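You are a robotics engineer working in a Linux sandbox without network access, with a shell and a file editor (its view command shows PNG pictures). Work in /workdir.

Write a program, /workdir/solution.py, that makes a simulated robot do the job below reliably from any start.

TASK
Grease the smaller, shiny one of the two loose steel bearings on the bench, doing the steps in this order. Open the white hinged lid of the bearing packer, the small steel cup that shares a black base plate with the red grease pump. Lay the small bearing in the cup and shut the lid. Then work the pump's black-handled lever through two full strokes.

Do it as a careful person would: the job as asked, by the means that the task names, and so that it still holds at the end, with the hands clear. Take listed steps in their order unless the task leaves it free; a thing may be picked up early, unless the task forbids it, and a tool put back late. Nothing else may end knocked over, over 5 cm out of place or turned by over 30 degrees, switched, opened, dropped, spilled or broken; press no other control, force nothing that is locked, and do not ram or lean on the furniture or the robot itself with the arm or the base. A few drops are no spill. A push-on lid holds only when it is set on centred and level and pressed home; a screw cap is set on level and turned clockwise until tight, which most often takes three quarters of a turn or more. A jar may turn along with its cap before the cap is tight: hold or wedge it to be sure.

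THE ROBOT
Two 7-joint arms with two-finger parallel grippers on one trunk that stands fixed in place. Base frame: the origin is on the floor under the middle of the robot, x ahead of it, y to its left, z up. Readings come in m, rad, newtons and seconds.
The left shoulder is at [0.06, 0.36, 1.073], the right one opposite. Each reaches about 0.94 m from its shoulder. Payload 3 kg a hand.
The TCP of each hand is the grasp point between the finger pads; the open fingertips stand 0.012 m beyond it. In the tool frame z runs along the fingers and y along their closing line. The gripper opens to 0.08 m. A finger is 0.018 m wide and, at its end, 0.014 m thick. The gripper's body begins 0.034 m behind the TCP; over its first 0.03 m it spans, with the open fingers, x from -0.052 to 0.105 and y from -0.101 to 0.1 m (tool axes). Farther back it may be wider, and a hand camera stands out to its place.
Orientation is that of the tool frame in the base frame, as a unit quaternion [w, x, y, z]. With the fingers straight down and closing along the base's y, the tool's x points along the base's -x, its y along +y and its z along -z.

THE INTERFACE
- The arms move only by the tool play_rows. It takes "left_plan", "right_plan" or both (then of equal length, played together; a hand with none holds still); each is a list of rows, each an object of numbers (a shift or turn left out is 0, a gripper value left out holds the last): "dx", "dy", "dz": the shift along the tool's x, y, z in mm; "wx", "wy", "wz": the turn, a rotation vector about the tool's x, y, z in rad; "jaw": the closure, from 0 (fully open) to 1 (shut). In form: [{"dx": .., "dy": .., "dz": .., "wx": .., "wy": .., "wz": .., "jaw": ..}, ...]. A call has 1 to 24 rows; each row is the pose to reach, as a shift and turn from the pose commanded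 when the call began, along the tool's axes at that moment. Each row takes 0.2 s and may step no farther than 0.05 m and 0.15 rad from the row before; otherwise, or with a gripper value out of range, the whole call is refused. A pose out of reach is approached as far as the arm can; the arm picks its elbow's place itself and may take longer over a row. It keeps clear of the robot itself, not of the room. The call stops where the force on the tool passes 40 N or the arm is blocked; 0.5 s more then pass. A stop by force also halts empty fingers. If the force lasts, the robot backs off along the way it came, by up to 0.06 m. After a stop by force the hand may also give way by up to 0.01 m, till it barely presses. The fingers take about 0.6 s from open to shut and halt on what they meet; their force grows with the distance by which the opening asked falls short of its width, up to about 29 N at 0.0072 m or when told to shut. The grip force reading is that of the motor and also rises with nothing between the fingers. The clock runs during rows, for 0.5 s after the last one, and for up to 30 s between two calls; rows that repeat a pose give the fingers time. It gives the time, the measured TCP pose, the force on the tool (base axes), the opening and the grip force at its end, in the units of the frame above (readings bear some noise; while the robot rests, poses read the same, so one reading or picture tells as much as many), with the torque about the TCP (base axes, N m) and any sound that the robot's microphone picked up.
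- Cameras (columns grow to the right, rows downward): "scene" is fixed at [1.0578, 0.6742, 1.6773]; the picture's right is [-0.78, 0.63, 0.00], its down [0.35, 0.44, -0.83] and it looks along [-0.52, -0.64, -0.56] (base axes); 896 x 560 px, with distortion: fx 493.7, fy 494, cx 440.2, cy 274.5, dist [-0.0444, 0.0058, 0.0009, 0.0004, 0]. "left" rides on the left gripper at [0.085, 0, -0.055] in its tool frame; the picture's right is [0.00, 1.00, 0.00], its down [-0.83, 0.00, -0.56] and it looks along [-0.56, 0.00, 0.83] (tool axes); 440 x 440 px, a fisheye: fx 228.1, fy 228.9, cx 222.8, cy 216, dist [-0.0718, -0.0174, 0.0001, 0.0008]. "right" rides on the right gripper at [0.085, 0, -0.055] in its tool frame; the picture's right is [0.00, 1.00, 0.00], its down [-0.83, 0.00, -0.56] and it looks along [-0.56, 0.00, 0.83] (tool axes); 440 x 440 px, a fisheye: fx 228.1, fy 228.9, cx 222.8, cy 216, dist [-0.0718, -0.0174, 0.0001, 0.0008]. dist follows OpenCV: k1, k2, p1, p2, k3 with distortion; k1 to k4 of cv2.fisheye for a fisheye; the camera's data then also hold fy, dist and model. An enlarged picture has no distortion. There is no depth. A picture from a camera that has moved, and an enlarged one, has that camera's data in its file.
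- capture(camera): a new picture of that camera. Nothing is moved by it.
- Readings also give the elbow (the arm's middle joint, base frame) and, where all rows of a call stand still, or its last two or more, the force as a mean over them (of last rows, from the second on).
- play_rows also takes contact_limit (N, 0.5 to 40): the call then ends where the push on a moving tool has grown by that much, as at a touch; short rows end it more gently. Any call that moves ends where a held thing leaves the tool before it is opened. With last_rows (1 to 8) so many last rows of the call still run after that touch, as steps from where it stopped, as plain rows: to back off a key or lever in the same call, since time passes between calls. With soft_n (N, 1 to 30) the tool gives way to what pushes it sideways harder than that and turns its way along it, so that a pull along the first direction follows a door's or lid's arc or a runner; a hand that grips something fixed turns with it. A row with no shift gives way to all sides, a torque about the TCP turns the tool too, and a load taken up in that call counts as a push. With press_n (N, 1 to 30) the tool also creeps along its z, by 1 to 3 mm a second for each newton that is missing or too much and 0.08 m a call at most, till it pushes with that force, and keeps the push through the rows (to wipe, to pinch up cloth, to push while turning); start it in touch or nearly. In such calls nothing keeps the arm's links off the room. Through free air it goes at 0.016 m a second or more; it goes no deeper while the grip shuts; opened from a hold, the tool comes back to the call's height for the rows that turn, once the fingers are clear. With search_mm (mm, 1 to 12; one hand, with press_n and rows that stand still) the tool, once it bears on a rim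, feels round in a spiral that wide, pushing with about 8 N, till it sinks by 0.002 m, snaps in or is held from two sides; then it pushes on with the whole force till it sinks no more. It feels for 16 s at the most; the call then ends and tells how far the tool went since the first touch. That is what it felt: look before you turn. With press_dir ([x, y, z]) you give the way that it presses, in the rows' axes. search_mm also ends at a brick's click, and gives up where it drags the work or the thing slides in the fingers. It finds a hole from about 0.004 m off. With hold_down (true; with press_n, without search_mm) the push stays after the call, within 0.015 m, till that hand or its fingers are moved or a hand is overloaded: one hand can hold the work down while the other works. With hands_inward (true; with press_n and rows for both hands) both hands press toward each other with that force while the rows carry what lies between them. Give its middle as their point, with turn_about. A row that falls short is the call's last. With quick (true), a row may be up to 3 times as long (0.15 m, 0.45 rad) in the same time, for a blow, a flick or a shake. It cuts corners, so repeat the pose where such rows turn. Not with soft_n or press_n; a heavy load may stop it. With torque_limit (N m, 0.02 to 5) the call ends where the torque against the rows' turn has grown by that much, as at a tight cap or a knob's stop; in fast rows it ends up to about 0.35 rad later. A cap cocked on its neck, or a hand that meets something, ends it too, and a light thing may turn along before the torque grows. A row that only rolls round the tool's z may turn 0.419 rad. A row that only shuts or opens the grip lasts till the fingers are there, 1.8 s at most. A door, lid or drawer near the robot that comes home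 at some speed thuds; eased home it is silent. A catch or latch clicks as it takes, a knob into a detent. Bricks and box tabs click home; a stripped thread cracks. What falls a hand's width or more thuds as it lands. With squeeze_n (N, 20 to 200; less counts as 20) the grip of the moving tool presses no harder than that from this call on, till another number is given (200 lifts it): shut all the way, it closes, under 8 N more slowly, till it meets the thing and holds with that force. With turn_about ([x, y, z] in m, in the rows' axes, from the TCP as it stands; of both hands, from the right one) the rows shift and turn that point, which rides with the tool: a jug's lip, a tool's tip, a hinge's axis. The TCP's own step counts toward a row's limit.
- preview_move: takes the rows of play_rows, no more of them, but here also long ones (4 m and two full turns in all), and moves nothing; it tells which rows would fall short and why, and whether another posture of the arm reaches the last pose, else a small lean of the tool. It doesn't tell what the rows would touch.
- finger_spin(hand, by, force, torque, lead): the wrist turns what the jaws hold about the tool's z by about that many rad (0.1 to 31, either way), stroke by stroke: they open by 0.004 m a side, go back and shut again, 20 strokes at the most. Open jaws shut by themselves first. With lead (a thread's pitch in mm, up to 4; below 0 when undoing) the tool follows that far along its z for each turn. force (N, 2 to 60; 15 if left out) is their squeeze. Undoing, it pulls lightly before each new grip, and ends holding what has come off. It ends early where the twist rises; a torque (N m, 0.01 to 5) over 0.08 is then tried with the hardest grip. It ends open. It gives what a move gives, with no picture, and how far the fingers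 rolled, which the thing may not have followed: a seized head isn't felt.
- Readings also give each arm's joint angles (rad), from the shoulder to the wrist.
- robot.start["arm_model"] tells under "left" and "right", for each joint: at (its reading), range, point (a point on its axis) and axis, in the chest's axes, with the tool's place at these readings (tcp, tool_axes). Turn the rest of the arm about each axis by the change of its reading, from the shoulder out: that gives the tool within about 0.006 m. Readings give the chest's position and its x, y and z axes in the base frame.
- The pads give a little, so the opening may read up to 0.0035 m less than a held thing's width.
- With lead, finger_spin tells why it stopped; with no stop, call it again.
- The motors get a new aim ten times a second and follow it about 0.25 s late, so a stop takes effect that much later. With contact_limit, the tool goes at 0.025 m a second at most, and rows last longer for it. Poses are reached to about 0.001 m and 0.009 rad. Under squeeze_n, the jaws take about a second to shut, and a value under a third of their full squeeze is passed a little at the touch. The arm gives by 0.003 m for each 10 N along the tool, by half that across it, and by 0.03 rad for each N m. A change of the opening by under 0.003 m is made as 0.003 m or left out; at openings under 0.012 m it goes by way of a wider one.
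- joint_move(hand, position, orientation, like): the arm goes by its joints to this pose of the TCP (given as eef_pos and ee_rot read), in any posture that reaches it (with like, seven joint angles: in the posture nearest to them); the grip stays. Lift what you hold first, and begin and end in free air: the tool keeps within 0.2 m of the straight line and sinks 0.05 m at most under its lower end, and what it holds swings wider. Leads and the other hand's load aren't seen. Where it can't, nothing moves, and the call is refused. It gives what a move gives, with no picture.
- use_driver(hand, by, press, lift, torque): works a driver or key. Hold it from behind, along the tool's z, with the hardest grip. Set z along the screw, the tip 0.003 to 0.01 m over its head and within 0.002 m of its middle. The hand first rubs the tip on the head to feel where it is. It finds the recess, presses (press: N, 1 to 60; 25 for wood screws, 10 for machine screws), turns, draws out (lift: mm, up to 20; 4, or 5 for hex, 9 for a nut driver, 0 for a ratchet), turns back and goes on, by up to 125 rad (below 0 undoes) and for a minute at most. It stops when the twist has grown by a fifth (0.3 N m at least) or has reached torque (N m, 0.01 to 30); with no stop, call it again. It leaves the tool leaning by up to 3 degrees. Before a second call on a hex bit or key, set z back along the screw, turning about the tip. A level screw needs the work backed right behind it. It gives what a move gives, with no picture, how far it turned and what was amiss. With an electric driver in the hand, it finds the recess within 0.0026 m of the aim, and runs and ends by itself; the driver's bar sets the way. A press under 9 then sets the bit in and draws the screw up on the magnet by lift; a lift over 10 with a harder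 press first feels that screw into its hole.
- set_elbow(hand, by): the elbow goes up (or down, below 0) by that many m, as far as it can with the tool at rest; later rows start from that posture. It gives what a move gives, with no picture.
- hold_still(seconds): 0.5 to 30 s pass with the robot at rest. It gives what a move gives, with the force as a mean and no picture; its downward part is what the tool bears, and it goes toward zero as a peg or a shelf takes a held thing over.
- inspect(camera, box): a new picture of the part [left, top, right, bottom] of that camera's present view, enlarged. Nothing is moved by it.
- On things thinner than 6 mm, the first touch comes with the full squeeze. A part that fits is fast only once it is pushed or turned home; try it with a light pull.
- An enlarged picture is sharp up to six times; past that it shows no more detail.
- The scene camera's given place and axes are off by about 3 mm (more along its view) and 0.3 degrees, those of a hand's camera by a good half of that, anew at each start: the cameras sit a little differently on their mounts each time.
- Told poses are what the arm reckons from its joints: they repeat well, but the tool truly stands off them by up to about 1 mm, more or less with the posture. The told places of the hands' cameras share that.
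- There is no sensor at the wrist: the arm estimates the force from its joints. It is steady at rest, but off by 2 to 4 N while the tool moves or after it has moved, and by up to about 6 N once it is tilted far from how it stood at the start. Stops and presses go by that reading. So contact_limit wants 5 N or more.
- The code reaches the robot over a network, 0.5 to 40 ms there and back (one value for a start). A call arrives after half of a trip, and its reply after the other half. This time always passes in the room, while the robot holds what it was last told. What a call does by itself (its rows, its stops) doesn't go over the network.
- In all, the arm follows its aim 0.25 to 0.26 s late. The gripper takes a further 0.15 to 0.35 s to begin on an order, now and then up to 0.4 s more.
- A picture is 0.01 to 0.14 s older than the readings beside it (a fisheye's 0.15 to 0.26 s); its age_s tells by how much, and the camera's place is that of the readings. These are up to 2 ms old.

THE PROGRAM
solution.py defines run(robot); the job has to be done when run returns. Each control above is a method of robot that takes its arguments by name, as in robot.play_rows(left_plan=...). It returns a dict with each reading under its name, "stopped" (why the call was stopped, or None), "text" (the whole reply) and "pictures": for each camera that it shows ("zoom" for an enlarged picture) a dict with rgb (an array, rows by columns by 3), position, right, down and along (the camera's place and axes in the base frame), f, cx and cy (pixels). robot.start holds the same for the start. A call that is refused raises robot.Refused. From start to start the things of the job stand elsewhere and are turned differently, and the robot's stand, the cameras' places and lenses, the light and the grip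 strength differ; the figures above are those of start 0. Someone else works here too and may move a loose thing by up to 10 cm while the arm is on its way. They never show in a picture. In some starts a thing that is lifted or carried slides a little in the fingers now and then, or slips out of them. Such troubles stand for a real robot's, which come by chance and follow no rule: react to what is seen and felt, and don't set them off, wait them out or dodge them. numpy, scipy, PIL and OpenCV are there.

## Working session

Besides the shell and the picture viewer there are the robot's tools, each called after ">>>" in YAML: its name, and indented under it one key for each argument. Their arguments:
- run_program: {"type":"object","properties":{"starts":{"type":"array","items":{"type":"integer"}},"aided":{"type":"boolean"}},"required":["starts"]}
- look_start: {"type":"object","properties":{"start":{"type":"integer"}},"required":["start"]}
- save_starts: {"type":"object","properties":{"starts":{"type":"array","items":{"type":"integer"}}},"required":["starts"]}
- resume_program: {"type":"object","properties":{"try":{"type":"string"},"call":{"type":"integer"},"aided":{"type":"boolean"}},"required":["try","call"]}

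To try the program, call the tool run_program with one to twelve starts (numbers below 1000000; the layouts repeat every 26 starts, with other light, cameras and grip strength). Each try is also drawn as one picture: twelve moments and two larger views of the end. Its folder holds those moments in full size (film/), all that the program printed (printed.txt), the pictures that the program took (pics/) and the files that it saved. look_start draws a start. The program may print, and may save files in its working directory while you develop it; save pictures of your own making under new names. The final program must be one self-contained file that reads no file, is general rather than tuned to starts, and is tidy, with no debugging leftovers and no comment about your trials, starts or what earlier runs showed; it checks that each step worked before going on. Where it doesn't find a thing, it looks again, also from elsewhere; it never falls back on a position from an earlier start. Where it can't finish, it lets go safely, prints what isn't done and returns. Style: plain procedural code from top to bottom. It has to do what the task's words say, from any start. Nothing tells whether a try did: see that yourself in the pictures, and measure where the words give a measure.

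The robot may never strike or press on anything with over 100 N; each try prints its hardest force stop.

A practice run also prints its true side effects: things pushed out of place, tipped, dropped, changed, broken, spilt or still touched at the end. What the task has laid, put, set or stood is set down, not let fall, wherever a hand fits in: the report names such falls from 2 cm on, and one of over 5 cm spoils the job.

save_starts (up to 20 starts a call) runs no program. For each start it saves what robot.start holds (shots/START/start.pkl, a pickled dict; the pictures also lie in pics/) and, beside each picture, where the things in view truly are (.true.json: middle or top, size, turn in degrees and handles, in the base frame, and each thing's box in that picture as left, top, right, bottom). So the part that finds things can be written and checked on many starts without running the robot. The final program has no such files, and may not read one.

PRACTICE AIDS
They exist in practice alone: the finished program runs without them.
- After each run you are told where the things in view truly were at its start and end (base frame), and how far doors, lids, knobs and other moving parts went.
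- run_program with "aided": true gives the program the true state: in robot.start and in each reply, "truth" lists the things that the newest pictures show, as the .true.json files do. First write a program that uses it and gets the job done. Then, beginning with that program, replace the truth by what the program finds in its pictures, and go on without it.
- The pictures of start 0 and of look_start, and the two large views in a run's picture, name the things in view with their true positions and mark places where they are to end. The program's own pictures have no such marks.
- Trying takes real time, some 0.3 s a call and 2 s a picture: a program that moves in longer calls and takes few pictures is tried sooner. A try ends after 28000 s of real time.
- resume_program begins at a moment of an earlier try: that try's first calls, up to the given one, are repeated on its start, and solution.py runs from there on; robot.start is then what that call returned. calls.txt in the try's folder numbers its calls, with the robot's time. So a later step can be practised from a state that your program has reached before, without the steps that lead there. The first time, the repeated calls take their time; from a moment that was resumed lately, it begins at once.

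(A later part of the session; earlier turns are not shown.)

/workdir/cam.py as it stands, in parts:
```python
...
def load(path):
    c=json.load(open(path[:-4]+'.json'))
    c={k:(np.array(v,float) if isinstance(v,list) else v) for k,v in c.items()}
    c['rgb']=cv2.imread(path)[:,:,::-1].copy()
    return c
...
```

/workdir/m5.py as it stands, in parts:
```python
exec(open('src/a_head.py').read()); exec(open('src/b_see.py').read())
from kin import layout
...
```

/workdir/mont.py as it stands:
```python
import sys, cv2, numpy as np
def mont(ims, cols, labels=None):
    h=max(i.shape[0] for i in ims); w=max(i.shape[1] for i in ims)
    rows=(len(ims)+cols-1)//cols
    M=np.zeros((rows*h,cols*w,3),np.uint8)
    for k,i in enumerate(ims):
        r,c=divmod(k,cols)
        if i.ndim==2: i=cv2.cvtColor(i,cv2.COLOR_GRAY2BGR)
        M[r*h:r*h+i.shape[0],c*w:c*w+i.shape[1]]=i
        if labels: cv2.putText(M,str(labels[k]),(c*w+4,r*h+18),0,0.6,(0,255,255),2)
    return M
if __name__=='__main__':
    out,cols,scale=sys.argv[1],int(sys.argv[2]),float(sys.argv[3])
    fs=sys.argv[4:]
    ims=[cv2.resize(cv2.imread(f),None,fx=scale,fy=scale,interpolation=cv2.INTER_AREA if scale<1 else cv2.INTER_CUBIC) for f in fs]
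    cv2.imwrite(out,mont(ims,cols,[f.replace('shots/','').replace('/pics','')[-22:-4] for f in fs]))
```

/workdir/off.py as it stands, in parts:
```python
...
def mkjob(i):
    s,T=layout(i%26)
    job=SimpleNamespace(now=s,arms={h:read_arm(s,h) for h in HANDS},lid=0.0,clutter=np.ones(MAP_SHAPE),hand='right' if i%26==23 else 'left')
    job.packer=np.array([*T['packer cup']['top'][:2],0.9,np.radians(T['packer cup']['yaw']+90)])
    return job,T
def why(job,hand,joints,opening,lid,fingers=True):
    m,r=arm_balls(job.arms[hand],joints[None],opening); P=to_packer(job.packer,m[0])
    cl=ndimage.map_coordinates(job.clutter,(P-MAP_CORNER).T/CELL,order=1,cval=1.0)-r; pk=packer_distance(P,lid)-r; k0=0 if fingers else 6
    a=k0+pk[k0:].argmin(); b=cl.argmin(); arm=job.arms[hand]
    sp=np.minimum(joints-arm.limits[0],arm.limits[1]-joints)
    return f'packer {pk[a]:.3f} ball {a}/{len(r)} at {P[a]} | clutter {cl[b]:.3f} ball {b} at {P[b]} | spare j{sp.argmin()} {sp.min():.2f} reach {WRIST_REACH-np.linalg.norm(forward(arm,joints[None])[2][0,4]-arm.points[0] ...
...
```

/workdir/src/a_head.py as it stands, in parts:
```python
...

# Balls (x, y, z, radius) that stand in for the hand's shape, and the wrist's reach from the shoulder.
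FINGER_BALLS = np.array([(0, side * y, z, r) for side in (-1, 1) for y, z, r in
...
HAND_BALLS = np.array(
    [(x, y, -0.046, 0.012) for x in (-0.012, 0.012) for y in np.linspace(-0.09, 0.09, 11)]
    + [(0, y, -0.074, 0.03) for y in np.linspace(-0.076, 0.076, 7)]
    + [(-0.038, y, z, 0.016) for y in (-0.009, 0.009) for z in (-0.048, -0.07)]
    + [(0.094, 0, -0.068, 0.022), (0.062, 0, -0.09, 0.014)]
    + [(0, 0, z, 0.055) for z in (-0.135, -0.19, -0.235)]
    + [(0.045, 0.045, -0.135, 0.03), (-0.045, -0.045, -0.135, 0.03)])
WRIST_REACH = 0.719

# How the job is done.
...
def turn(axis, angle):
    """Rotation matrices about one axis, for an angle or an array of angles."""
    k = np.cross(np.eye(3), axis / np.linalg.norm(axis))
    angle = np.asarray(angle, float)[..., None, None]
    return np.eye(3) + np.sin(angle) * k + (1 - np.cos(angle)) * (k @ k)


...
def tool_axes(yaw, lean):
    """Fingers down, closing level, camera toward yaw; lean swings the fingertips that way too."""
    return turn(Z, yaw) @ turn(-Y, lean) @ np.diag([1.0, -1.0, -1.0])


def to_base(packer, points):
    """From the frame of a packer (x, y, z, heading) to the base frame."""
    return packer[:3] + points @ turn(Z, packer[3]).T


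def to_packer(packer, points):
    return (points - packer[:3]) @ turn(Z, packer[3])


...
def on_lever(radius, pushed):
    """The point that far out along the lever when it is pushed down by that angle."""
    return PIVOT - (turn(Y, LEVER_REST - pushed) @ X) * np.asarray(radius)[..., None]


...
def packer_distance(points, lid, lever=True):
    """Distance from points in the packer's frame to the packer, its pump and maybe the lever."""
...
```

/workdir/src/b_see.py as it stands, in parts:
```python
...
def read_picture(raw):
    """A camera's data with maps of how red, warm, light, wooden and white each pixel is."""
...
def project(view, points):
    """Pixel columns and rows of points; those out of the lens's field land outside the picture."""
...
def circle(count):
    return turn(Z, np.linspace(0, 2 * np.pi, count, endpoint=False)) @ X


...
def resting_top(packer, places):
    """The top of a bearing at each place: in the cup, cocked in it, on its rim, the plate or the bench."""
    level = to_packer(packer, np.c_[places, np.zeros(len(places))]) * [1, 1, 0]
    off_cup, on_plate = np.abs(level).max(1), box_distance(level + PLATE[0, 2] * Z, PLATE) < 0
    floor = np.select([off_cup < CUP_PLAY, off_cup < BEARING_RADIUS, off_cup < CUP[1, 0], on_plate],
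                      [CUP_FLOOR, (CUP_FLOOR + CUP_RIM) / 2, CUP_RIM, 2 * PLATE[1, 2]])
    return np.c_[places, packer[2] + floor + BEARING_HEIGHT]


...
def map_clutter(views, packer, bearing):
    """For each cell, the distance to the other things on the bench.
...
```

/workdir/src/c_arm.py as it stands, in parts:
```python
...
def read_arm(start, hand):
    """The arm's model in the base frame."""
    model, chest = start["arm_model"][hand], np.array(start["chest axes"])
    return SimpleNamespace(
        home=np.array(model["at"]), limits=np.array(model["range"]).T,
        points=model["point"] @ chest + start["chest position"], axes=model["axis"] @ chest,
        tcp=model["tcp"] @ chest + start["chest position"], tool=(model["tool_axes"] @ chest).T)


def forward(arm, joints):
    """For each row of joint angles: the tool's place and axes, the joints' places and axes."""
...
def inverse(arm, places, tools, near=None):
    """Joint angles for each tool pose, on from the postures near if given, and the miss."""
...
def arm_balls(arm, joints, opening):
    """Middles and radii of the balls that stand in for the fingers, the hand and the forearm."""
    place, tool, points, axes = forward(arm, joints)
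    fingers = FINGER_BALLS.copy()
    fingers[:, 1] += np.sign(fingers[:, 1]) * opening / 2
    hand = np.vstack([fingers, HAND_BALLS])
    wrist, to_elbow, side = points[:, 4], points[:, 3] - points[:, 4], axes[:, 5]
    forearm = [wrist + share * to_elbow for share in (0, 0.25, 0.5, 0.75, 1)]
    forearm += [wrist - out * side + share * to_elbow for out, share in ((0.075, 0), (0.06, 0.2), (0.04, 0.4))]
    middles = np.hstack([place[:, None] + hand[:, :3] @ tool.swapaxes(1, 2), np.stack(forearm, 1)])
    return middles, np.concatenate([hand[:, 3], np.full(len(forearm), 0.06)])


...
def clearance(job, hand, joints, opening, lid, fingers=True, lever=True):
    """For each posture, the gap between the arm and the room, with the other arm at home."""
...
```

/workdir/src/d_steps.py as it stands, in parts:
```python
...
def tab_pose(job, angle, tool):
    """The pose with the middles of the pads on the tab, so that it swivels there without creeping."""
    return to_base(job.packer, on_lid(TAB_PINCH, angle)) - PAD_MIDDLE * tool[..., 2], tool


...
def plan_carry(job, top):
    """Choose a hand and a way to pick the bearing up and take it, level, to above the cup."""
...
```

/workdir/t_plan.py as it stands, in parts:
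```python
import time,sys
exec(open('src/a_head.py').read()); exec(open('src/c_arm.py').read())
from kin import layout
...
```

View /workdir/view/a.png

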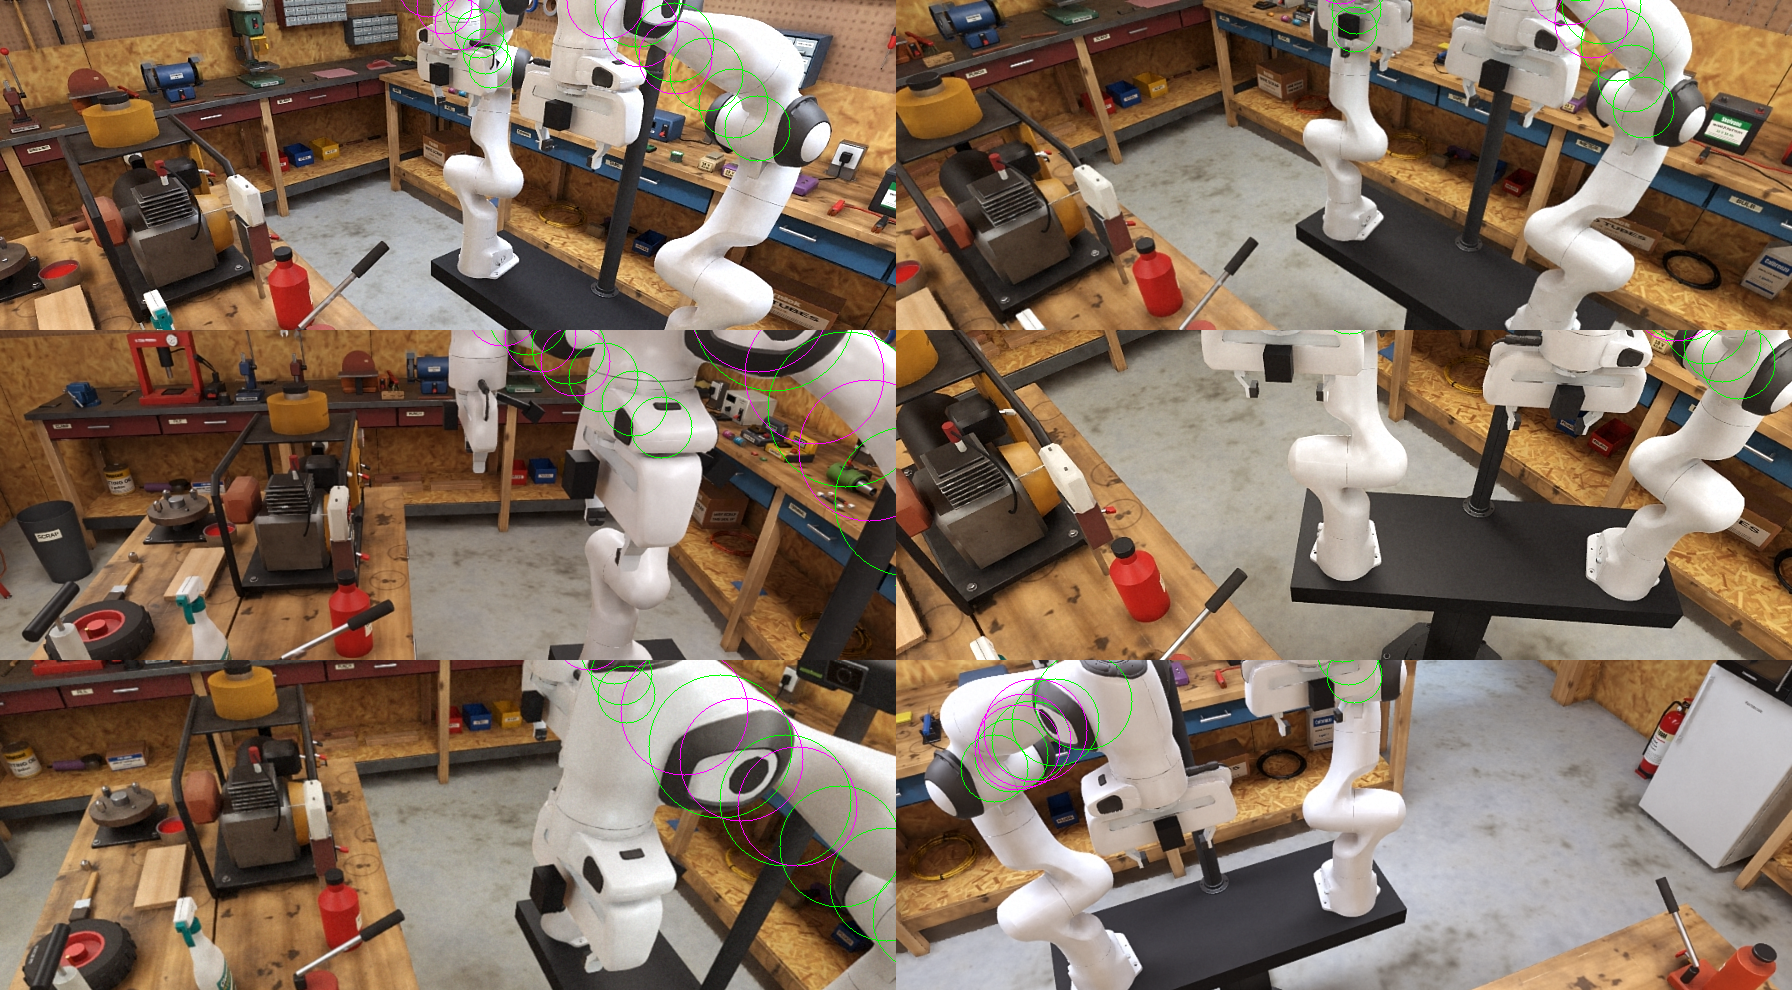

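```bash
cd /workdir && cat > t16.py <<'EOF'
exec(open('off.py').read())
import sys
J3=float(sys.argv[1])
class Stop(Exception): pass
_cp=choose_path; LOG=[]
def choose_path(job,*a,**k):
    o=_cp(job,*a,**k); LOG.append(o); job.now=dict(job.now); job.now[o[0]+'_joint angles']=o[2]; raise Stop
def tr(f,*a):
    try: f(*a)
    except Stop: pass
    o=LOG[-1]; return f"{o[0][0]}{o[3]*1000:.0f}/{o[2][2]:.1f}"
for i in range(26):
    job,T=mkjob(i); s=job.now
    if i==0: print([job.arms[h].axes[5] for h in HANDS])
    for arm in job.arms.values(): arm.limits[:,2]=np.clip(arm.limits[:,2],-J3,J3)
    views=[read_picture(r) for r in s['pictures'].values()]
    b=np.array(T['wheel bearing']['centre'])+0.007*Z if 'wheel bearing' in T else None
    job.clutter=map_clutter(views,job.packer,b if b is not None else job.packer[:3])
    out=[tr(look_from,job,*l) for l in LOOKOUTS]
    out.append('open '+tr(swing_lid,job,LID_OPEN)+f' i{LOG[-1][1]}'); job.lid=LID_OPEN
    if b is not None:
        below=to_packer(job.packer,b); out.append(tr(look_from,job,below+[0.02,0,0.29],below))
        p=plan_carry(job,b); out.append(f"carry {p.hand[0]}{p.margin*1000:.0f}/{p.posture[2]:.1f} l{np.degrees(np.arcsin(p.way[0][1][2,0])):.0f}")
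    out.append('cup '+tr(look_from,job,*CUP_LOOKOUT))
    out.append('shut '+tr(swing_lid,job,0.0)+f' i{LOG[-1][1]}'); job.lid=0
    out.append('lever '+tr(work_lever,job))
    print(i,job.packer[:2],' '.join(out))
EOF
python3 t16.py 3 > /tmp/a.txt & python3 t16.py 1.2 > /tmp/b.txt; wait; cat /tmp/a.txt; echo; cat /tmp/b.txt
```

```text
[array([ 0.309,  0.951, -0.   ]), array([-0.575,  0.818,  0.   ])]
0 [0.8  0.12] l51/0.0 l63/0.1 l53/1.8 open l13/0.1 i45 l75/0.0 carry l12/0.0 l-22 cup l69/-0.2 shut l13/-0.0 i45 lever r43/0.0
1 [0.75 0.02] l31/-0.2 l63/-0.0 l82/-0.0 open l13/-0.0 i48 l81/-0.1 carry l5/-0.1 l-22 cup l69/-0.0 shut l13/0.0 i45 lever r76/-0.0
2 [0.8  0.07] l58/-0.1 l63/0.0 l82/0.0 open l13/0.0 i48 l63/-0.1 carry l17/0.0 l38 cup l69/0.0 shut l13/0.1 i45 lever r83/0.0
3 [0.75 0.02] l66/-0.1 l63/-0.0 l82/-0.0 open l13/-0.0 i48 l92/-0.1 carry l15/-0.0 l38 cup l69/-0.0 shut l13/0.0 i45 lever r76/0.1
4 [0.75 0.07] l36/0.1 l63/0.1 l67/0.0 open l13/0.3 i48 l31/0.0 carry l-8/-0.0 l-15 cup l69/0.3 shut l13/0.0 i48 lever r86/0.0
5 [0.85 0.12] l42/0.0 l63/0.0 l80/0.2 open l13/-0.1 i48 l47/0.3 carry l17/-0.1 l38 cup l69/-0.4 shut l13/-0.1 i48 lever r9/0.0
6 [0.8  0.12] l51/-0.0 l63/0.1 l75/0.0 open l13/0.1 i48 l30/0.0 carry l17/0.0 l38 cup l69/0.0 shut l13/0.1 i45 lever r42/0.0
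7 [0.75 0.07] l31/0.6 l63/0.2 l59/1.6 open l13/0.3 i45 l55/0.6 carry l17/0.1 l38 cup l77/0.3 shut l13/0.1 i45 lever r86/0.1
8 [0.75 0.02] l65/-0.1 l63/0.0 l82/0.0 open l13/0.0 i48 l72/-0.1 carry l17/-0.0 l38 cup l69/0.0 shut l13/0.1 i45 lever r76/-0.0
9 [0.75 0.07] l37/-0.2 l63/-0.1 l79/-0.0 open l13/-0.1 i48 l52/-0.1 carry l12/-0.1 l38 cup l69/-0.1 shut l13/-0.0 i48 lever r86/0.0
10 [0.85 0.07] l36/-0.0 l63/0.0 l52/-0.4 open l11/-0.0 i51 l79/-0.0 carry l19/-0.1 l-22 cup l69/-0.2 shut l11/-0.1 i51 lever r50/-0.0
11 [0.8  0.07] l39/-0.2 l63/-0.0 l82/-0.1 open l13/-0.1 i48 l77/-0.1 carry l12/-0.1 l-22 cup l69/-0.1 shut l13/0.0 i45 lever r84/-0.0
12 [0.85 0.02] l61/-0.1 l63/0.0 l82/-0.0 open l11/-0.7 i62 l89/-0.1 carry l17/0.1 l38 cup l69/0.0 shut l12/-0.2 i62 lever r42/0.0
13 [0.8  0.12] l33/-0.2 l63/-0.0 l74/-0.0 open l13/-0.0 i48 l30/-0.1 carry l17/-0.1 l38 cup l69/-0.1 shut l13/0.0 i45 lever r42/0.0
14 [0.75 0.12] l31/0.3 l63/0.1 l50/1.5 open l13/0.2 i45 l61/0.4 carry l12/0.2 l30 cup l69/0.1 shut l13/0.0 i45 lever r97/0.0
15 [0.8  0.07] l58/-0.0 l63/0.1 l82/0.0 open l13/0.1 i48 l62/0.0 carry l17/0.0 l38 cup l69/0.0 shut l13/0.1 i45 lever r84/0.0
16 [0.8  0.07] l49/0.1 l63/0.0 l59/1.8 open l13/0.0 i45 l66/-0.0 carry l3/0.4 l38 cup l69/-0.2 shut l13/-0.1 i45 lever r84/0.0
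17 [0.8  0.07] l55/-0.0 l63/0.1 l82/0.0 open l13/0.1 i48 l77/-0.1 carry l17/0.4 l38 cup l69/0.0 shut l13/0.1 i45 lever r84/0.0
18 [0.8  0.07] l57/-0.2 l63/-0.0 l82/-0.0 open l13/-0.0 i48 l61/-0.6 carry l17/0.2 l38 cup l69/-0.1 shut l13/0.0 i45 lever r84/0.0
19 [0.8  0.07] l55/0.1 l63/0.1 l59/1.8 open l13/0.1 i45 l57/0.1 carry l17/0.0 l38 cup l69/-0.1 shut l13/-0.0 i45 lever r84/0.0
20 [0.85 0.07] l68/-0.1 l63/0.0 l88/0.2 open l11/-0.1 i51 l39/0.1 carry l17/0.1 l38 cup l69/-0.2 shut l11/-0.1 i51 lever r50/0.0
21 [0.85 0.02] l37/-0.0 l63/0.0 l53/2.1 open l11/-0.7 i62 l28/0.1 carry l17/-0.1 l38 cup l64/-0.8 shut l12/-0.3 i62 lever r42/-0.0
22 [0.8  0.02] l60/0.1 l63/0.1 l51/2.0 open l13/0.1 i45 l49/0.2 carry l16/-0.2 l38 cup l69/-0.0 shut l13/-0.0 i45 lever r91/0.0
23 [ 0.686 -0.516] r71/-0.0 r31/-0.1 r64/-0.0 open r-6/1.5 i164 r104/-0.1 carry r12/-0.1 l38 cup r55/-0.1 shut r-17/-0.1 i86 lever r34/-0.3
24 [0.8  0.07] l70/0.1 l63/0.1 l60/1.8 open l13/0.1 i45 l53/0.3 carry l17/-0.1 l38 cup l69/0.0 shut l13/0.0 i45 lever r84/0.0
25 [0.8  0.12] l50/-0.1 l63/0.0 l75/0.0 open l13/0.0 i48 l59/-0.1 carry l17/-0.1 l38 cup l69/0.0 shut l13/0.1 i45 lever r43/0.0

[array([ 0.309,  0.951, -0.   ]), array([-0.575,  0.818,  0.   ])]
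0 [0.8  0.12] l51/0.0 l63/0.1 l73/0.0 open l13/0.0 i48 l75/0.0 carry l12/0.0 l-22 cup l69/-0.2 shut l13/-0.0 i45 lever r43/0.0
1 [0.75 0.02] l31/-0.2 l63/-0.0 l82/-0.0 open l13/-0.0 i48 l81/-0.1 carry l5/-0.1 l-22 cup l69/-0.0 shut l13/0.0 i45 lever r76/-0.0
2 [0.8  0.07] l58/-0.1 l63/0.0 l82/0.0 open l13/0.0 i48 l63/-0.0 carry l17/0.0 l38 cup l69/0.0 shut l13/0.1 i45 lever r83/0.0
3 [0.75 0.02] l66/-0.1 l63/-0.0 l82/-0.0 open l13/-0.0 i48 l92/-0.1 carry l15/-0.0 l38 cup l69/-0.0 shut l13/0.0 i45 lever r76/0.1
4 [0.75 0.07] l36/0.1 l63/0.1 l67/0.0 open l13/0.3 i48 l31/0.0 carry l-8/-0.0 l-15 cup l69/0.3 shut l13/0.0 i48 lever r86/0.0
5 [0.85 0.12] l42/0.0 l63/0.0 l79/0.2 open l13/-0.1 i48 l47/0.3 carry l17/-0.1 l38 cup l69/-0.4 shut l13/-0.1 i48 lever r9/0.0
6 [0.8  0.12] l51/-0.0 l63/0.1 l75/0.0 open l13/0.1 i48 l30/0.0 carry l17/0.0 l38 cup l69/0.0 shut l13/0.1 i45 lever r42/0.0
7 [0.75 0.07] l31/0.4 l63/0.2 l73/0.0 open l13/0.4 i48 l55/0.4 carry l17/0.1 l38 cup l62/0.6 shut l13/0.1 i48 lever r86/0.1
8 [0.75 0.02] l65/-0.1 l63/0.0 l82/0.0 open l13/0.0 i48 l72/-0.1 carry l17/-0.0 l38 cup l69/0.0 shut l13/0.1 i45 lever r76/-0.0
9 [0.75 0.07] l37/-0.2 l63/-0.1 l79/-0.0 open l13/-0.1 i48 l52/-0.1 carry l12/-0.1 l38 cup l69/-0.1 shut l13/-0.0 i48 lever r86/0.0
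10 [0.85 0.07] l36/-0.0 l63/0.0 l79/0.4 open l11/-0.0 i51 l79/-0.0 carry l19/-0.1 l-22 cup l69/-0.2 shut l11/-0.1 i51 lever r50/-0.0
11 [0.8  0.07] l39/-0.2 l63/-0.0 l82/-0.1 open l13/-0.0 i48 l77/-0.1 carry l12/-0.1 l-22 cup l69/-0.1 shut l13/0.0 i45 lever r84/-0.0
12 [0.85 0.02] l61/-0.1 l63/0.0 l82/-0.0 open l11/-0.7 i62 l89/-0.1 carry l17/0.1 l38 cup l69/0.0 shut l12/-0.2 i62 lever r42/0.0
13 [0.8  0.12] l33/-0.2 l63/-0.0 l74/-0.0 open l13/-0.0 i48 l30/-0.1 carry l17/-0.1 l38 cup l69/-0.1 shut l13/0.0 i45 lever r42/0.0
14 [0.75 0.12] l31/0.3 l63/0.1 l72/0.1 open l13/0.3 i48 l61/0.4 carry l12/0.2 l30 cup l69/0.1 shut l13/0.0 i45 lever r97/0.0
15 [0.8  0.07] l58/-0.0 l63/0.1 l82/0.0 open l13/0.1 i48 l62/0.0 carry l17/0.0 l38 cup l69/0.0 shut l13/0.1 i45 lever r84/0.0
16 [0.8  0.07] l49/0.0 l63/0.0 l41/0.8 open l13/0.0 i45 l66/-0.0 carry l3/0.4 l38 cup l69/-0.2 shut l13/-0.1 i45 lever r84/0.0
17 [0.8  0.07] l55/-0.0 l63/0.1 l82/0.0 open l13/0.1 i48 l77/-0.1 carry l17/0.4 l38 cup l69/0.0 shut l13/0.1 i45 lever r84/0.0
18 [0.8  0.07] l57/-0.2 l63/-0.0 l82/-0.0 open l13/-0.0 i48 l56/-0.5 carry l17/0.2 l38 cup l69/-0.1 shut l13/0.0 i45 lever r84/0.0
19 [0.8  0.07] l55/0.1 l63/0.1 l27/0.9 open l13/0.1 i45 l57/0.1 carry l17/0.0 l38 cup l69/-0.1 shut l13/-0.0 i45 lever r84/0.0
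20 [0.85 0.07] l68/-0.1 l63/0.0 l87/0.2 open l11/-0.1 i51 l39/0.1 carry l17/0.1 l38 cup l69/-0.2 shut l11/-0.1 i51 lever r50/0.0
21 [0.85 0.02] l37/-0.0 l63/0.0 l96/0.2 open l12/-0.7 i62 l28/0.1 carry l17/-0.1 l38 cup l69/-0.1 shut l12/-0.3 i62 lever r42/-0.0
22 [0.8  0.02] l60/0.1 l63/0.1 l39/0.8 open l13/0.1 i45 l49/0.2 carry l16/-0.2 l38 cup l69/-0.0 shut l13/-0.0 i45 lever r91/0.0
23 [ 0.686 -0.516] r71/-0.0 r31/-0.1 r64/-0.0 open r-16/-0.0 i86 r104/-0.1 carry r12/-0.1 l38 cup r55/-0.1 shut r-17/-0.1 i86 lever r34/-0.3
24 [0.8  0.07] l70/0.1 l63/0.1 l30/0.9 open l13/0.1 i45 l53/0.3 carry l17/-0.1 l38 cup l69/0.0 shut l13/0.0 i45 lever r84/0.0
25 [0.8  0.12] l50/-0.1 l63/0.0 l75/0.0 open l13/0.0 i48 l59/-0.1 carry l17/-0.1 l38 cup l69/0.0 shut l13/0.1 i45 lever r43/0.0
```

```bash
cd /workdir && cat > t17.py <<'EOF'
exec(open('off.py').read())
job,T=mkjob(23); arm=job.arms['right']; s=job.now
flips, leans, rolls = np.radians(np.mgrid[0:181:180, 0:71:2.5, 0:13:3].reshape(3, -1))
tools = tool_axes(job.packer[3], leans) @ turn(-X, rolls) @ turn(Z, flips)
for k in range(len(tools)):
  if flips[k]==0 and round(np.degrees(leans[k]),1)%7.5==0 and round(np.degrees(rolls[k])) in (0,6,12):
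    q=None; worst=(1,'')
    for a in np.linspace(0,LID_OPEN,8):
        q,miss=inverse(arm,tab_pose(job,a,tools[k:k+1])[0],tools[k:k+1],q)
        c=clearance(job,'right',q,TAB_OPENING,a,fingers=False)[0]
        if c<worst[0]: worst=(c,f"lid {np.degrees(a):.0f} miss {miss[0]:.4f} "+why(job,'right',q[0],TAB_OPENING,a,False).split('| clutter')[0]+str(q[0].round(2)))
    print(np.degrees([leans[k],rolls[k]]),f'{worst[0]*1000:.0f}',worst[1])
EOF
python3 t17.py; ls runs/017_start49/film
```

```text
[0. 0.] -52 lid 0 miss 0.0000 packer -0.052 ball 52/54 at [-0.156 -0.134  0.322] [-0.02  0.26 -0.19  1.98  0.06  0.91 -2.6 ]
[0. 6.] -41 lid 0 miss 0.0000 packer -0.041 ball 52/54 at [-0.147 -0.117  0.329] [-0.02  0.29 -0.17  1.92 -0.05  1.   -2.51]
[ 0. 12.] -23 lid 0 miss 0.0000 packer -0.023 ball 52/54 at [-0.14  -0.098  0.335] [-0.02  0.32 -0.15  1.86 -0.14  1.09 -2.45]
[7.5 0. ] -53 lid 0 miss 0.0000 packer -0.053 ball 51/54 at [-0.105 -0.113  0.283] [-0.    0.21 -0.19  2.07 -0.05  0.75 -2.51]
[7.5 6. ] -44 lid 0 miss 0.0000 packer -0.044 ball 52/54 at [-0.163 -0.12   0.328] [-0.01  0.24 -0.17  2.02 -0.16  0.85 -2.41]
[ 7.5 12. ] -28 lid 0 miss 0.0000 packer -0.028 ball 52/54 at [-0.156 -0.1    0.335] [-0.    0.27 -0.15  1.96 -0.25  0.95 -2.33]
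[15.  0.] -55 lid 0 miss 0.0000 packer -0.055 ball 51/54 at [-0.117 -0.115  0.278] [ 0.    0.18 -0.18  2.16 -0.21  0.6  -2.37]
[15.  6.] -40 lid 0 miss 0.0000 packer -0.040 ball 52/54 at [-0.175 -0.122  0.326] [-0.    0.2  -0.16  2.1  -0.32  0.72 -2.27]
[15. 12.] -27 lid 0 miss 0.0000 packer -0.027 ball 52/54 at [-0.169 -0.101  0.334] [ 0.01  0.23 -0.14  2.04 -0.4   0.83 -2.19]
[22.5  0. ] -54 lid 0 miss 0.0000 packer -0.054 ball 51/54 at [-0.122 -0.115  0.276] [-0.01  0.16 -0.18  2.22 -0.43  0.48 -2.18]
[22.5  6. ] -35 lid 0 miss 0.0000 packer -0.035 ball 52/54 at [-0.182 -0.122  0.326] [-0.01  0.18 -0.15  2.17 -0.52  0.61 -2.08]
[22.5 12. ] -23 lid 0 miss 0.0000 packer -0.023 ball 52/54 at [-0.178 -0.1    0.333] [ 0.01  0.21 -0.13  2.11 -0.58  0.74 -2.02]
[30.  0.] -48 lid 0 miss 0.0000 packer -0.048 ball 51/54 at [-0.12  -0.108  0.281] [-0.04  0.15 -0.16  2.26 -0.74  0.39 -1.9 ]
[30.  6.] -29 lid 0 miss 0.0000 packer -0.029 ball 52/54 at [-0.186 -0.116  0.328] [-0.02  0.16 -0.14  2.21 -0.78  0.53 -1.85]
[30. 12.] -15 lid 0 miss 0.0000 packer -0.015 ball 52/54 at [-0.186 -0.094  0.334] [-0.    0.19 -0.12  2.15 -0.8   0.67 -1.81]
[37.5  0. ] -32 lid 0 miss 0.0000 packer -0.032 ball 52/54 at [-0.186 -0.122  0.327] [-0.07  0.15 -0.14  2.26 -1.11  0.36 -1.57]
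[37.5  6. ] -19 lid 0 miss 0.0000 packer -0.019 ball 52/54 at [-0.191 -0.103  0.331] [-0.04  0.16 -0.13  2.23 -1.06  0.51 -1.58]
[37.5 12. ] -4 lid 105 miss 0.0000 packer -0.004 ball 47/54 at [-0.171 -0.083  0.349] [-0.1   0.32 -0.13  1.8  -0.77  0.72 -1.98]
[45.  0.] -35 lid 105 miss 0.0000 packer -0.035 ball 47/54 at [-0.173 -0.126  0.335] [-0.18  0.27 -0.12  1.94 -0.98  0.38 -1.82]
[45.  6.] -23 lid 105 miss 0.0000 packer -0.023 ball 47/54 at [-0.176 -0.108  0.34 ] [-0.14  0.28 -0.13  1.9  -0.99  0.52 -1.79]
[45. 12.] -9 lid 105 miss 0.0000 packer -0.009 ball 47/54 at [-0.178 -0.088  0.343] [-0.1   0.31 -0.13  1.85 -1.    0.66 -1.76]
[52.5  0. ] -35 lid 105 miss 0.0000 packer -0.035 ball 47/54 at [-0.172 -0.128  0.335] [-0.17  0.27 -0.14  1.94 -1.33  0.36 -1.49]
[52.5  6. ] -25 lid 105 miss 0.0000 packer -0.025 ball 47/54 at [-0.178 -0.109  0.337] [-0.13  0.28 -0.14  1.91 -1.28  0.5  -1.52]
[52.5 12. ] -11 lid 105 miss 0.0000 packer -0.011 ball 47/54 at [-0.182 -0.09   0.338] [-0.1   0.3  -0.13  1.88 -1.24  0.65 -1.53]
[60.  0.] -33 lid 105 miss 0.0000 packer -0.033 ball 47/54 at [-0.174 -0.122  0.336] [-0.15  0.27 -0.15  1.93 -1.66  0.4  -1.18]
[60.  6.] -24 lid 105 miss 0.0000 packer -0.024 ball 47/54 at [-0.182 -0.105  0.334] [-0.12  0.28 -0.14  1.93 -1.55  0.53 -1.25]
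[60. 12.] -10 lid 105 miss 0.0000 packer -0.010 ball 47/54 at [-0.187 -0.087  0.333] [-0.08  0.3  -0.13  1.9  -1.47  0.67 -1.31]
[67.5  0. ] -29 lid 105 miss 0.0000 packer -0.029 ball 47/54 at [-0.182 -0.113  0.332] [-0.13  0.27 -0.14  1.95 -1.92  0.49 -0.92]
[67.5  6. ] -19 lid 105 miss 0.0000 packer -0.019 ball 47/54 at [-0.189 -0.098  0.328] [-0.1   0.28 -0.13  1.94 -1.78  0.61 -1.02]
[67.5 12. ] -6 lid 105 miss 0.0000 packer -0.006 ball 47/54 at [-0.193 -0.081  0.325] [-0.07  0.3  -0.12  1.92 -1.67  0.73 -1.1 ]
00_0s.png
01_13s.png
02_35s.png
03_44s.png
04_56s.png
05_67s.png
06_84s.png
07_95s.png
08_108s.png
09_122s.png
10_145s.png
11_158s.png
```

```bash
cd /workdir && cat > solution.py <<'EOF'
def run(robot):
    print(robot.start['left_joint angles'], robot.start['right_joint angles'])
    p = robot.capture(camera='scene')
EOF
```

```text
(no output)
```

>>> resume_program:
  try: "017_start49"
  call: 16

```text
start 49: the program ran to its end; ended at 23 s after 1 calls; force stops 0; side effects: packer lid is still touched; picture: runs/021_start49/film.png
truly, at the start (base frame, m): bearing packer lid middle [0.684, -0.514, 0.974], turned to -0.0 degrees (shut 0.0, open 105.0); wheel bearing middle [0.771, -0.377, 0.907], turned -171.0 degrees; packer cup top [0.686, -0.516, 0.95], turned -135.0 degrees; grease pump lever middle [0.525, -0.54, 1.172], turned to -0.0 degrees (shut 0.0, open 30.0)
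truly, at the end (base frame, m): bearing packer lid middle [0.684, -0.514, 0.974], turned to 0.1 degrees (shut 0.0, open 105.0); wheel bearing middle [0.771, -0.377, 0.907], turned -171.0 degrees; packer cup top [0.686, -0.516, 0.95], turned -135.0 degrees; grease pump lever middle [0.525, -0.54, 1.172], turned to -0.0 degrees (shut 0.0, open 30.0); plug drawer middle [0.765, -0.407, 0.781], slid to 0.0 (shut 0.0, open 0.312); bearing heater switch middle [0.866, -0.216, 0.93], turned to -0.0 degrees (shut 0.0, open 50.0); grey rag middle [0.973, -0.597, 0.901], its own corners [[1.022, -0.734, 0.901], [1.024, -0.731, 0.903], [0.841, -0.547, 0.903], [0.839, -0.548, 0.901]], 55% lying open; spray bottle trigger middle [0.662, -0.851, 1.125], turned to -0.0 degrees (shut 0.0, open 20.0); spray bottle middle [0.636, -0.877, 1.035], turned -135.0 degrees; fuel bottle middle [0.353, -0.764, 0.99], turned -135.0 degrees; fuel bottle cap middle [0.353, -0.764, 1.089], turned -135.0 degrees
truly, parts that move: bearing packer lid turns from 0 (shut) to 105 (open) degrees: -0 at the start, -0 to 0.1 on the way, 0.1 at the end; grease pump lever turns from 0 (shut) to 30 (open) degrees: -0 at the start, -0 to -0 on the way, -0 at the end; bearing heater switch turns from 0 (shut) to 50 (open) degrees: -0 at the start, -0 to -0 on the way, -0 at the end; plug drawer slides from 0 (shut) to 312 (open) mm: 0 at the start, 0 to 0 on the way, 0 at the end; spray bottle trigger turns from 0 (shut) to 20 (open) degrees: -0 at the start, -0 to -0 on the way, -0 at the end
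[0.798, 0.033, 0.218, 1.145, -0.007, 1.963, 1.012] [-0.003, 0.206, -0.159, 2.098, -0.321, 0.714, -2.267]
```

```bash
cd /workdir && cat > t18.py <<'EOF'
exec(open('off.py').read())
job,T=mkjob(23); arm=job.arms['right']
q=np.array([-0.003, 0.206, -0.159, 2.098, -0.321, 0.714, -2.267])
f=sorted(glob.glob('runs/021_start49/pics/*scene.png'))[-1]; raw=load(f); v=read_picture(raw); im=cv2.resize(np.ascontiguousarray(raw['rgb'][...,::-1]),None,fx=2,fy=2,interpolation=cv2.INTER_CUBIC)
m,r=arm_balls(arm,q[None],0.03)
for k,(p,rr) in enumerate(list(zip(m[0],r))[-8:]):
    c=project(v,p)*2; d=(p-v.place)@v.axes[2]; cv2.circle(im,tuple(int(x) for x in c),int(2*rr*v.focal[0]/d),(0,255,0) if k<5 else (255,0,255),1)
c=project(v,to_base(job.packer,on_lever(HANDLE_END,0)))*2; cv2.circle(im,tuple(int(x) for x in c),6,(255,255,0),2)
cv2.imwrite('view/a.png',im[200:1120,200:1400]); print(im.shape)
P=to_packer(job.packer,m[0]); print(np.c_[P,packer_distance(P,0)-r][-8:]); print(forward(arm,q[None])[3][0]@turn(Z,job.packer[3]))
EOF
python3 t18.py
```

```text
(1120, 1792, 3)
[[-0.161 -0.045  0.271  0.02 ]
 [-0.231 -0.093  0.32   0.015]
 [-0.301 -0.142  0.368  0.089]
 [-0.371 -0.191  0.417  0.18 ]
 [-0.441 -0.24   0.466  0.276]
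 [-0.107 -0.093  0.291 -0.032]
 [-0.174 -0.122  0.326 -0.041]
 [-0.245 -0.148  0.36   0.036]]
[[ 0.     0.     1.   ]
 [-0.705  0.709  0.   ]
 [ 0.145  0.144  0.979]
 [-0.586  0.81  -0.032]
 [ 0.616  0.419 -0.667]
 [-0.722  0.638 -0.266]
 [ 0.259 -0.106 -0.96 ]]
```

View /workdir/view/a.png

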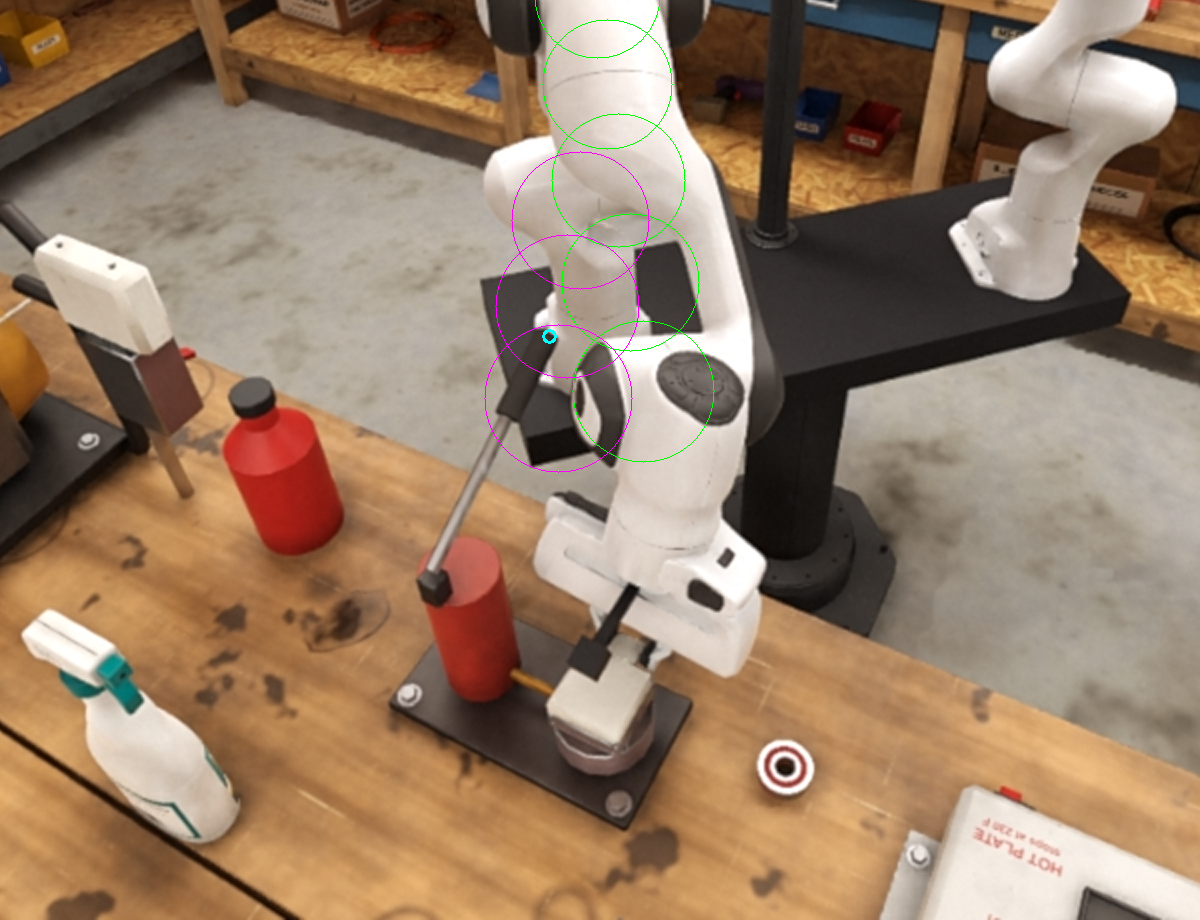

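```bash
cd /workdir && python3 - <<'PY'
def sub(p,a,b):
    s=open(p).read(); assert s.count(a)==1,(p,a,s.count(a)); open(p,'w').write(s.replace(a,b))
A,B,C,D='src/a_head.py','src/b_see.py','src/c_arm.py','src/d_steps.py'
sub(C,'''    """The arm's model in the base frame."""
    model, chest = start["arm_model"][hand], np.array(start["chest axes"])
    return SimpleNamespace(
        home=np.array(model["at"]), limits=np.array(model["range"]).T,
''','''    """The arm's model in the base frame. The left arm is the mirror image of the right one."""
    model, chest = start["arm_model"][hand], np.array(start["chest axes"])
    limits = np.array(model["range"]).T
    limits[:, 2] = np.clip(limits[:, 2], -ELBOW_SWING, ELBOW_SWING)
    return SimpleNamespace(
        home=np.array(model["at"]), limits=limits, mirror=-1 if hand == "left" else 1,
''')
sub(C,'''    hand = np.vstack([fingers, HAND_BALLS])
    wrist, to_elbow, side = points[:, 4], points[:, 3] - points[:, 4], axes[:, 5]
    forearm = [wrist + share * to_elbow for share in (0, 0.25, 0.5, 0.75, 1)]
    forearm += [wrist - out * side + share * to_elbow for out, share in ((0.075, 0), (0.06, 0.2), (0.04, 0.4))]
''','''    hand = np.vstack([fingers, HAND_BALLS]) * [1, arm.mirror, 1, 1]
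    wrist, to_elbow, side = points[:, 4], points[:, 3] - points[:, 4], arm.mirror * axes[:, 5]
    forearm = [wrist + share * to_elbow + aside * side for share, aside in FOREARM_BALLS]
''')
sub(C,"np.full(len(forearm), 0.06)","np.full(len(forearm), FOREARM_RADIUS)")
sub(A,"# Balls (x, y, z, radius) that stand in for the hand's shape, and the wrist's reach from the shoulder.","# Balls (x, y, z, radius) that stand in for the shape of the right hand.")
sub(A,'''    + [(0.045, 0.045, -0.135, 0.03), (-0.045, -0.045, -0.135, 0.03)])
WRIST_REACH = 0.719
''','''    + [(0.045, -0.045, -0.135, 0.03), (-0.045, 0.045, -0.135, 0.03)])

# The forearm's balls: how far toward the elbow, as a share, and how far to the side each lies.
FOREARM_BALLS = (0, 0), (0.25, 0), (0.5, 0), (0.75, 0), (1, 0), (0, 0.075), (0.2, 0.06), (0.4, 0.04)
FOREARM_RADIUS = 0.06

# Plans keep the wrist this near the shoulder and the upper arm's roll within this many radians.
WRIST_REACH, ELBOW_SWING = 0.719, 1.2
''')
sub(B,'''"""The top of a bearing at each place: in the cup, cocked in it, on its rim, the plate or the bench."""''','''"""The top of a bearing at each place: in the cup, cocked in it, on the rim, plate or bench."""''')
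PY
cat > t18.py <<'EOF'
exec(open('off.py').read())
ims=[]
for i,h,q,f,k2,crop in ((23,'right',[-0.003, 0.206, -0.159, 2.098, -0.321, 0.714, -2.267],sorted(glob.glob('runs/021_start49/pics/*scene.png'))[-1],2,(slice(300,950),slice(600,1150))),(40,'left',[-1.861, -0.658, 2.089, 1.799, 0.658, 0.429, -3.157],'runs/020_start40/pics/028_zoom.png',1.2,(slice(0,650),slice(200,1000)))):
    job,T=mkjob(i); arm=job.arms[h]; q=np.array(q)
    if i==23: arm=read_arm(job.now,h)
    raw=load(f); v=read_picture(raw); im=cv2.resize(np.ascontiguousarray(raw['rgb'][...,::-1]),None,fx=k2,fy=k2,interpolation=cv2.INTER_CUBIC)
    m,r=arm_balls(arm,q[None],0.03)
    for k,(p,rr) in enumerate(list(zip(m[0],r))[-13:]):
        c=project(v,p)*k2; d=(p-v.place)@v.axes[2]; cv2.circle(im,tuple(int(x) for x in c),int(k2*rr*v.focal[0]/d),(255,0,0) if k<5 else (0,255,0) if k<10 else (255,0,255),1)
    ims.append(im[crop])
cv2.imwrite('view/a.png',np.hstack(ims))
EOF
python3 t18.py; python3 t16.py 1.2
```

```text
[array([ 0.309,  0.951, -0.   ]), array([-0.575,  0.818,  0.   ])]
0 [0.8  0.12] l51/0.0 l63/0.1 l73/0.0 open l13/0.0 i48 l75/0.0 carry l12/0.0 l-22 cup l69/-0.2 shut l13/-0.0 i45 lever r43/0.0
1 [0.75 0.02] l31/-0.2 l63/-0.0 l82/-0.0 open l13/-0.0 i48 l81/-0.1 carry l5/-0.1 l-22 cup l69/-0.0 shut l13/0.0 i45 lever r76/-0.0
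2 [0.8  0.07] l58/-0.1 l63/0.0 l82/0.0 open l13/0.0 i48 l63/-0.0 carry l17/0.0 l38 cup l69/0.0 shut l13/0.1 i45 lever r83/0.0
3 [0.75 0.02] l66/-0.1 l63/-0.0 l82/-0.0 open l13/-0.0 i48 l92/-0.1 carry l15/-0.0 l38 cup l69/-0.0 shut l13/0.0 i45 lever r76/0.1
4 [0.75 0.07] l36/0.1 l63/0.1 l67/0.0 open l13/0.3 i48 l31/0.0 carry l-8/-0.0 l-15 cup l69/0.3 shut l13/0.0 i48 lever r86/0.0
5 [0.85 0.12] l42/0.0 l63/0.0 l79/0.2 open l13/-0.1 i48 l47/0.3 carry l17/-0.1 l38 cup l69/-0.4 shut l13/-0.1 i48 lever r9/0.0
6 [0.8  0.12] l51/-0.0 l63/0.1 l75/0.0 open l13/0.1 i48 l30/0.0 carry l17/0.0 l38 cup l69/0.0 shut l13/0.1 i45 lever r42/0.0
7 [0.75 0.07] l31/0.4 l63/0.2 l73/0.0 open l13/0.4 i48 l55/0.4 carry l17/0.1 l38 cup l62/0.6 shut l13/0.1 i48 lever r86/0.1
8 [0.75 0.02] l65/-0.1 l63/0.0 l82/0.0 open l13/0.0 i48 l72/-0.1 carry l17/-0.0 l38 cup l69/0.0 shut l13/0.1 i45 lever r76/-0.0
9 [0.75 0.07] l37/-0.2 l63/-0.1 l79/-0.0 open l13/-0.1 i48 l52/-0.1 carry l12/-0.1 l38 cup l69/-0.1 shut l13/-0.0 i48 lever r86/0.0
10 [0.85 0.07] l36/-0.0 l63/0.0 l79/0.4 open l11/-0.0 i51 l79/-0.0 carry l19/-0.1 l-22 cup l69/-0.2 shut l11/-0.1 i51 lever r50/-0.0
11 [0.8  0.07] l39/-0.2 l63/-0.0 l82/-0.1 open l13/-0.0 i48 l77/-0.1 carry l12/-0.1 l-22 cup l69/-0.1 shut l13/0.0 i45 lever r84/-0.0
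12 [0.85 0.02] l61/-0.1 l63/0.0 l82/-0.0 open l11/-0.7 i62 l89/-0.1 carry l17/0.1 l38 cup l69/0.0 shut l12/-0.2 i62 lever r42/0.0
13 [0.8  0.12] l33/-0.2 l63/-0.0 l74/-0.0 open l13/-0.0 i48 l30/-0.1 carry l17/-0.1 l38 cup l69/-0.1 shut l13/0.0 i45 lever r42/0.0
14 [0.75 0.12] l31/0.3 l63/0.1 l72/0.1 open l13/0.3 i48 l61/0.4 carry l12/0.2 l30 cup l69/0.1 shut l13/0.0 i45 lever r97/0.0
15 [0.8  0.07] l58/-0.0 l63/0.1 l82/0.0 open l13/0.1 i48 l62/0.0 carry l17/0.0 l38 cup l69/0.0 shut l13/0.1 i45 lever r84/0.0
16 [0.8  0.07] l49/0.0 l63/0.0 l41/0.8 open l13/0.0 i45 l66/-0.0 carry l3/0.4 l38 cup l69/-0.2 shut l13/-0.1 i45 lever r84/0.0
17 [0.8  0.07] l55/-0.0 l63/0.1 l82/0.0 open l13/0.1 i48 l77/-0.1 carry l17/0.4 l38 cup l69/0.0 shut l13/0.1 i45 lever r84/0.0
18 [0.8  0.07] l57/-0.2 l63/-0.0 l82/-0.0 open l13/-0.0 i48 l56/-0.5 carry l17/0.2 l38 cup l69/-0.1 shut l13/0.0 i45 lever r84/0.0
19 [0.8  0.07] l55/0.1 l63/0.1 l27/0.9 open l13/0.1 i45 l57/0.1 carry l17/0.0 l38 cup l69/-0.1 shut l13/-0.0 i45 lever r84/0.0
20 [0.85 0.07] l68/-0.1 l63/0.0 l87/0.2 open l11/-0.1 i51 l39/0.1 carry l17/0.1 l38 cup l69/-0.2 shut l11/-0.1 i51 lever r50/0.0
21 [0.85 0.02] l37/-0.0 l63/0.0 l96/0.2 open l12/-0.7 i62 l28/0.1 carry l17/-0.1 l38 cup l69/-0.1 shut l12/-0.3 i62 lever r42/-0.0
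22 [0.8  0.02] l60/0.1 l63/0.1 l39/0.8 open l13/0.1 i45 l49/0.2 carry l16/-0.2 l38 cup l69/-0.0 shut l13/-0.0 i45 lever r91/0.0
23 [ 0.686 -0.516] r71/-0.0 r43/-0.1 r64/-0.0 open r15/-0.1 i20 r104/-0.1 carry r12/-0.1 l30 cup r29/-0.1 shut r14/-0.1 i20 lever r34/-0.3
24 [0.8  0.07] l70/0.1 l63/0.1 l30/0.9 open l13/0.1 i45 l53/0.3 carry l17/-0.1 l38 cup l69/0.0 shut l13/0.0 i45 lever r84/0.0
25 [0.8  0.12] l50/-0.1 l63/0.0 l75/0.0 open l13/0.0 i48 l59/-0.1 carry l17/-0.1 l38 cup l69/0.0 shut l13/0.1 i45 lever r43/0.0
```

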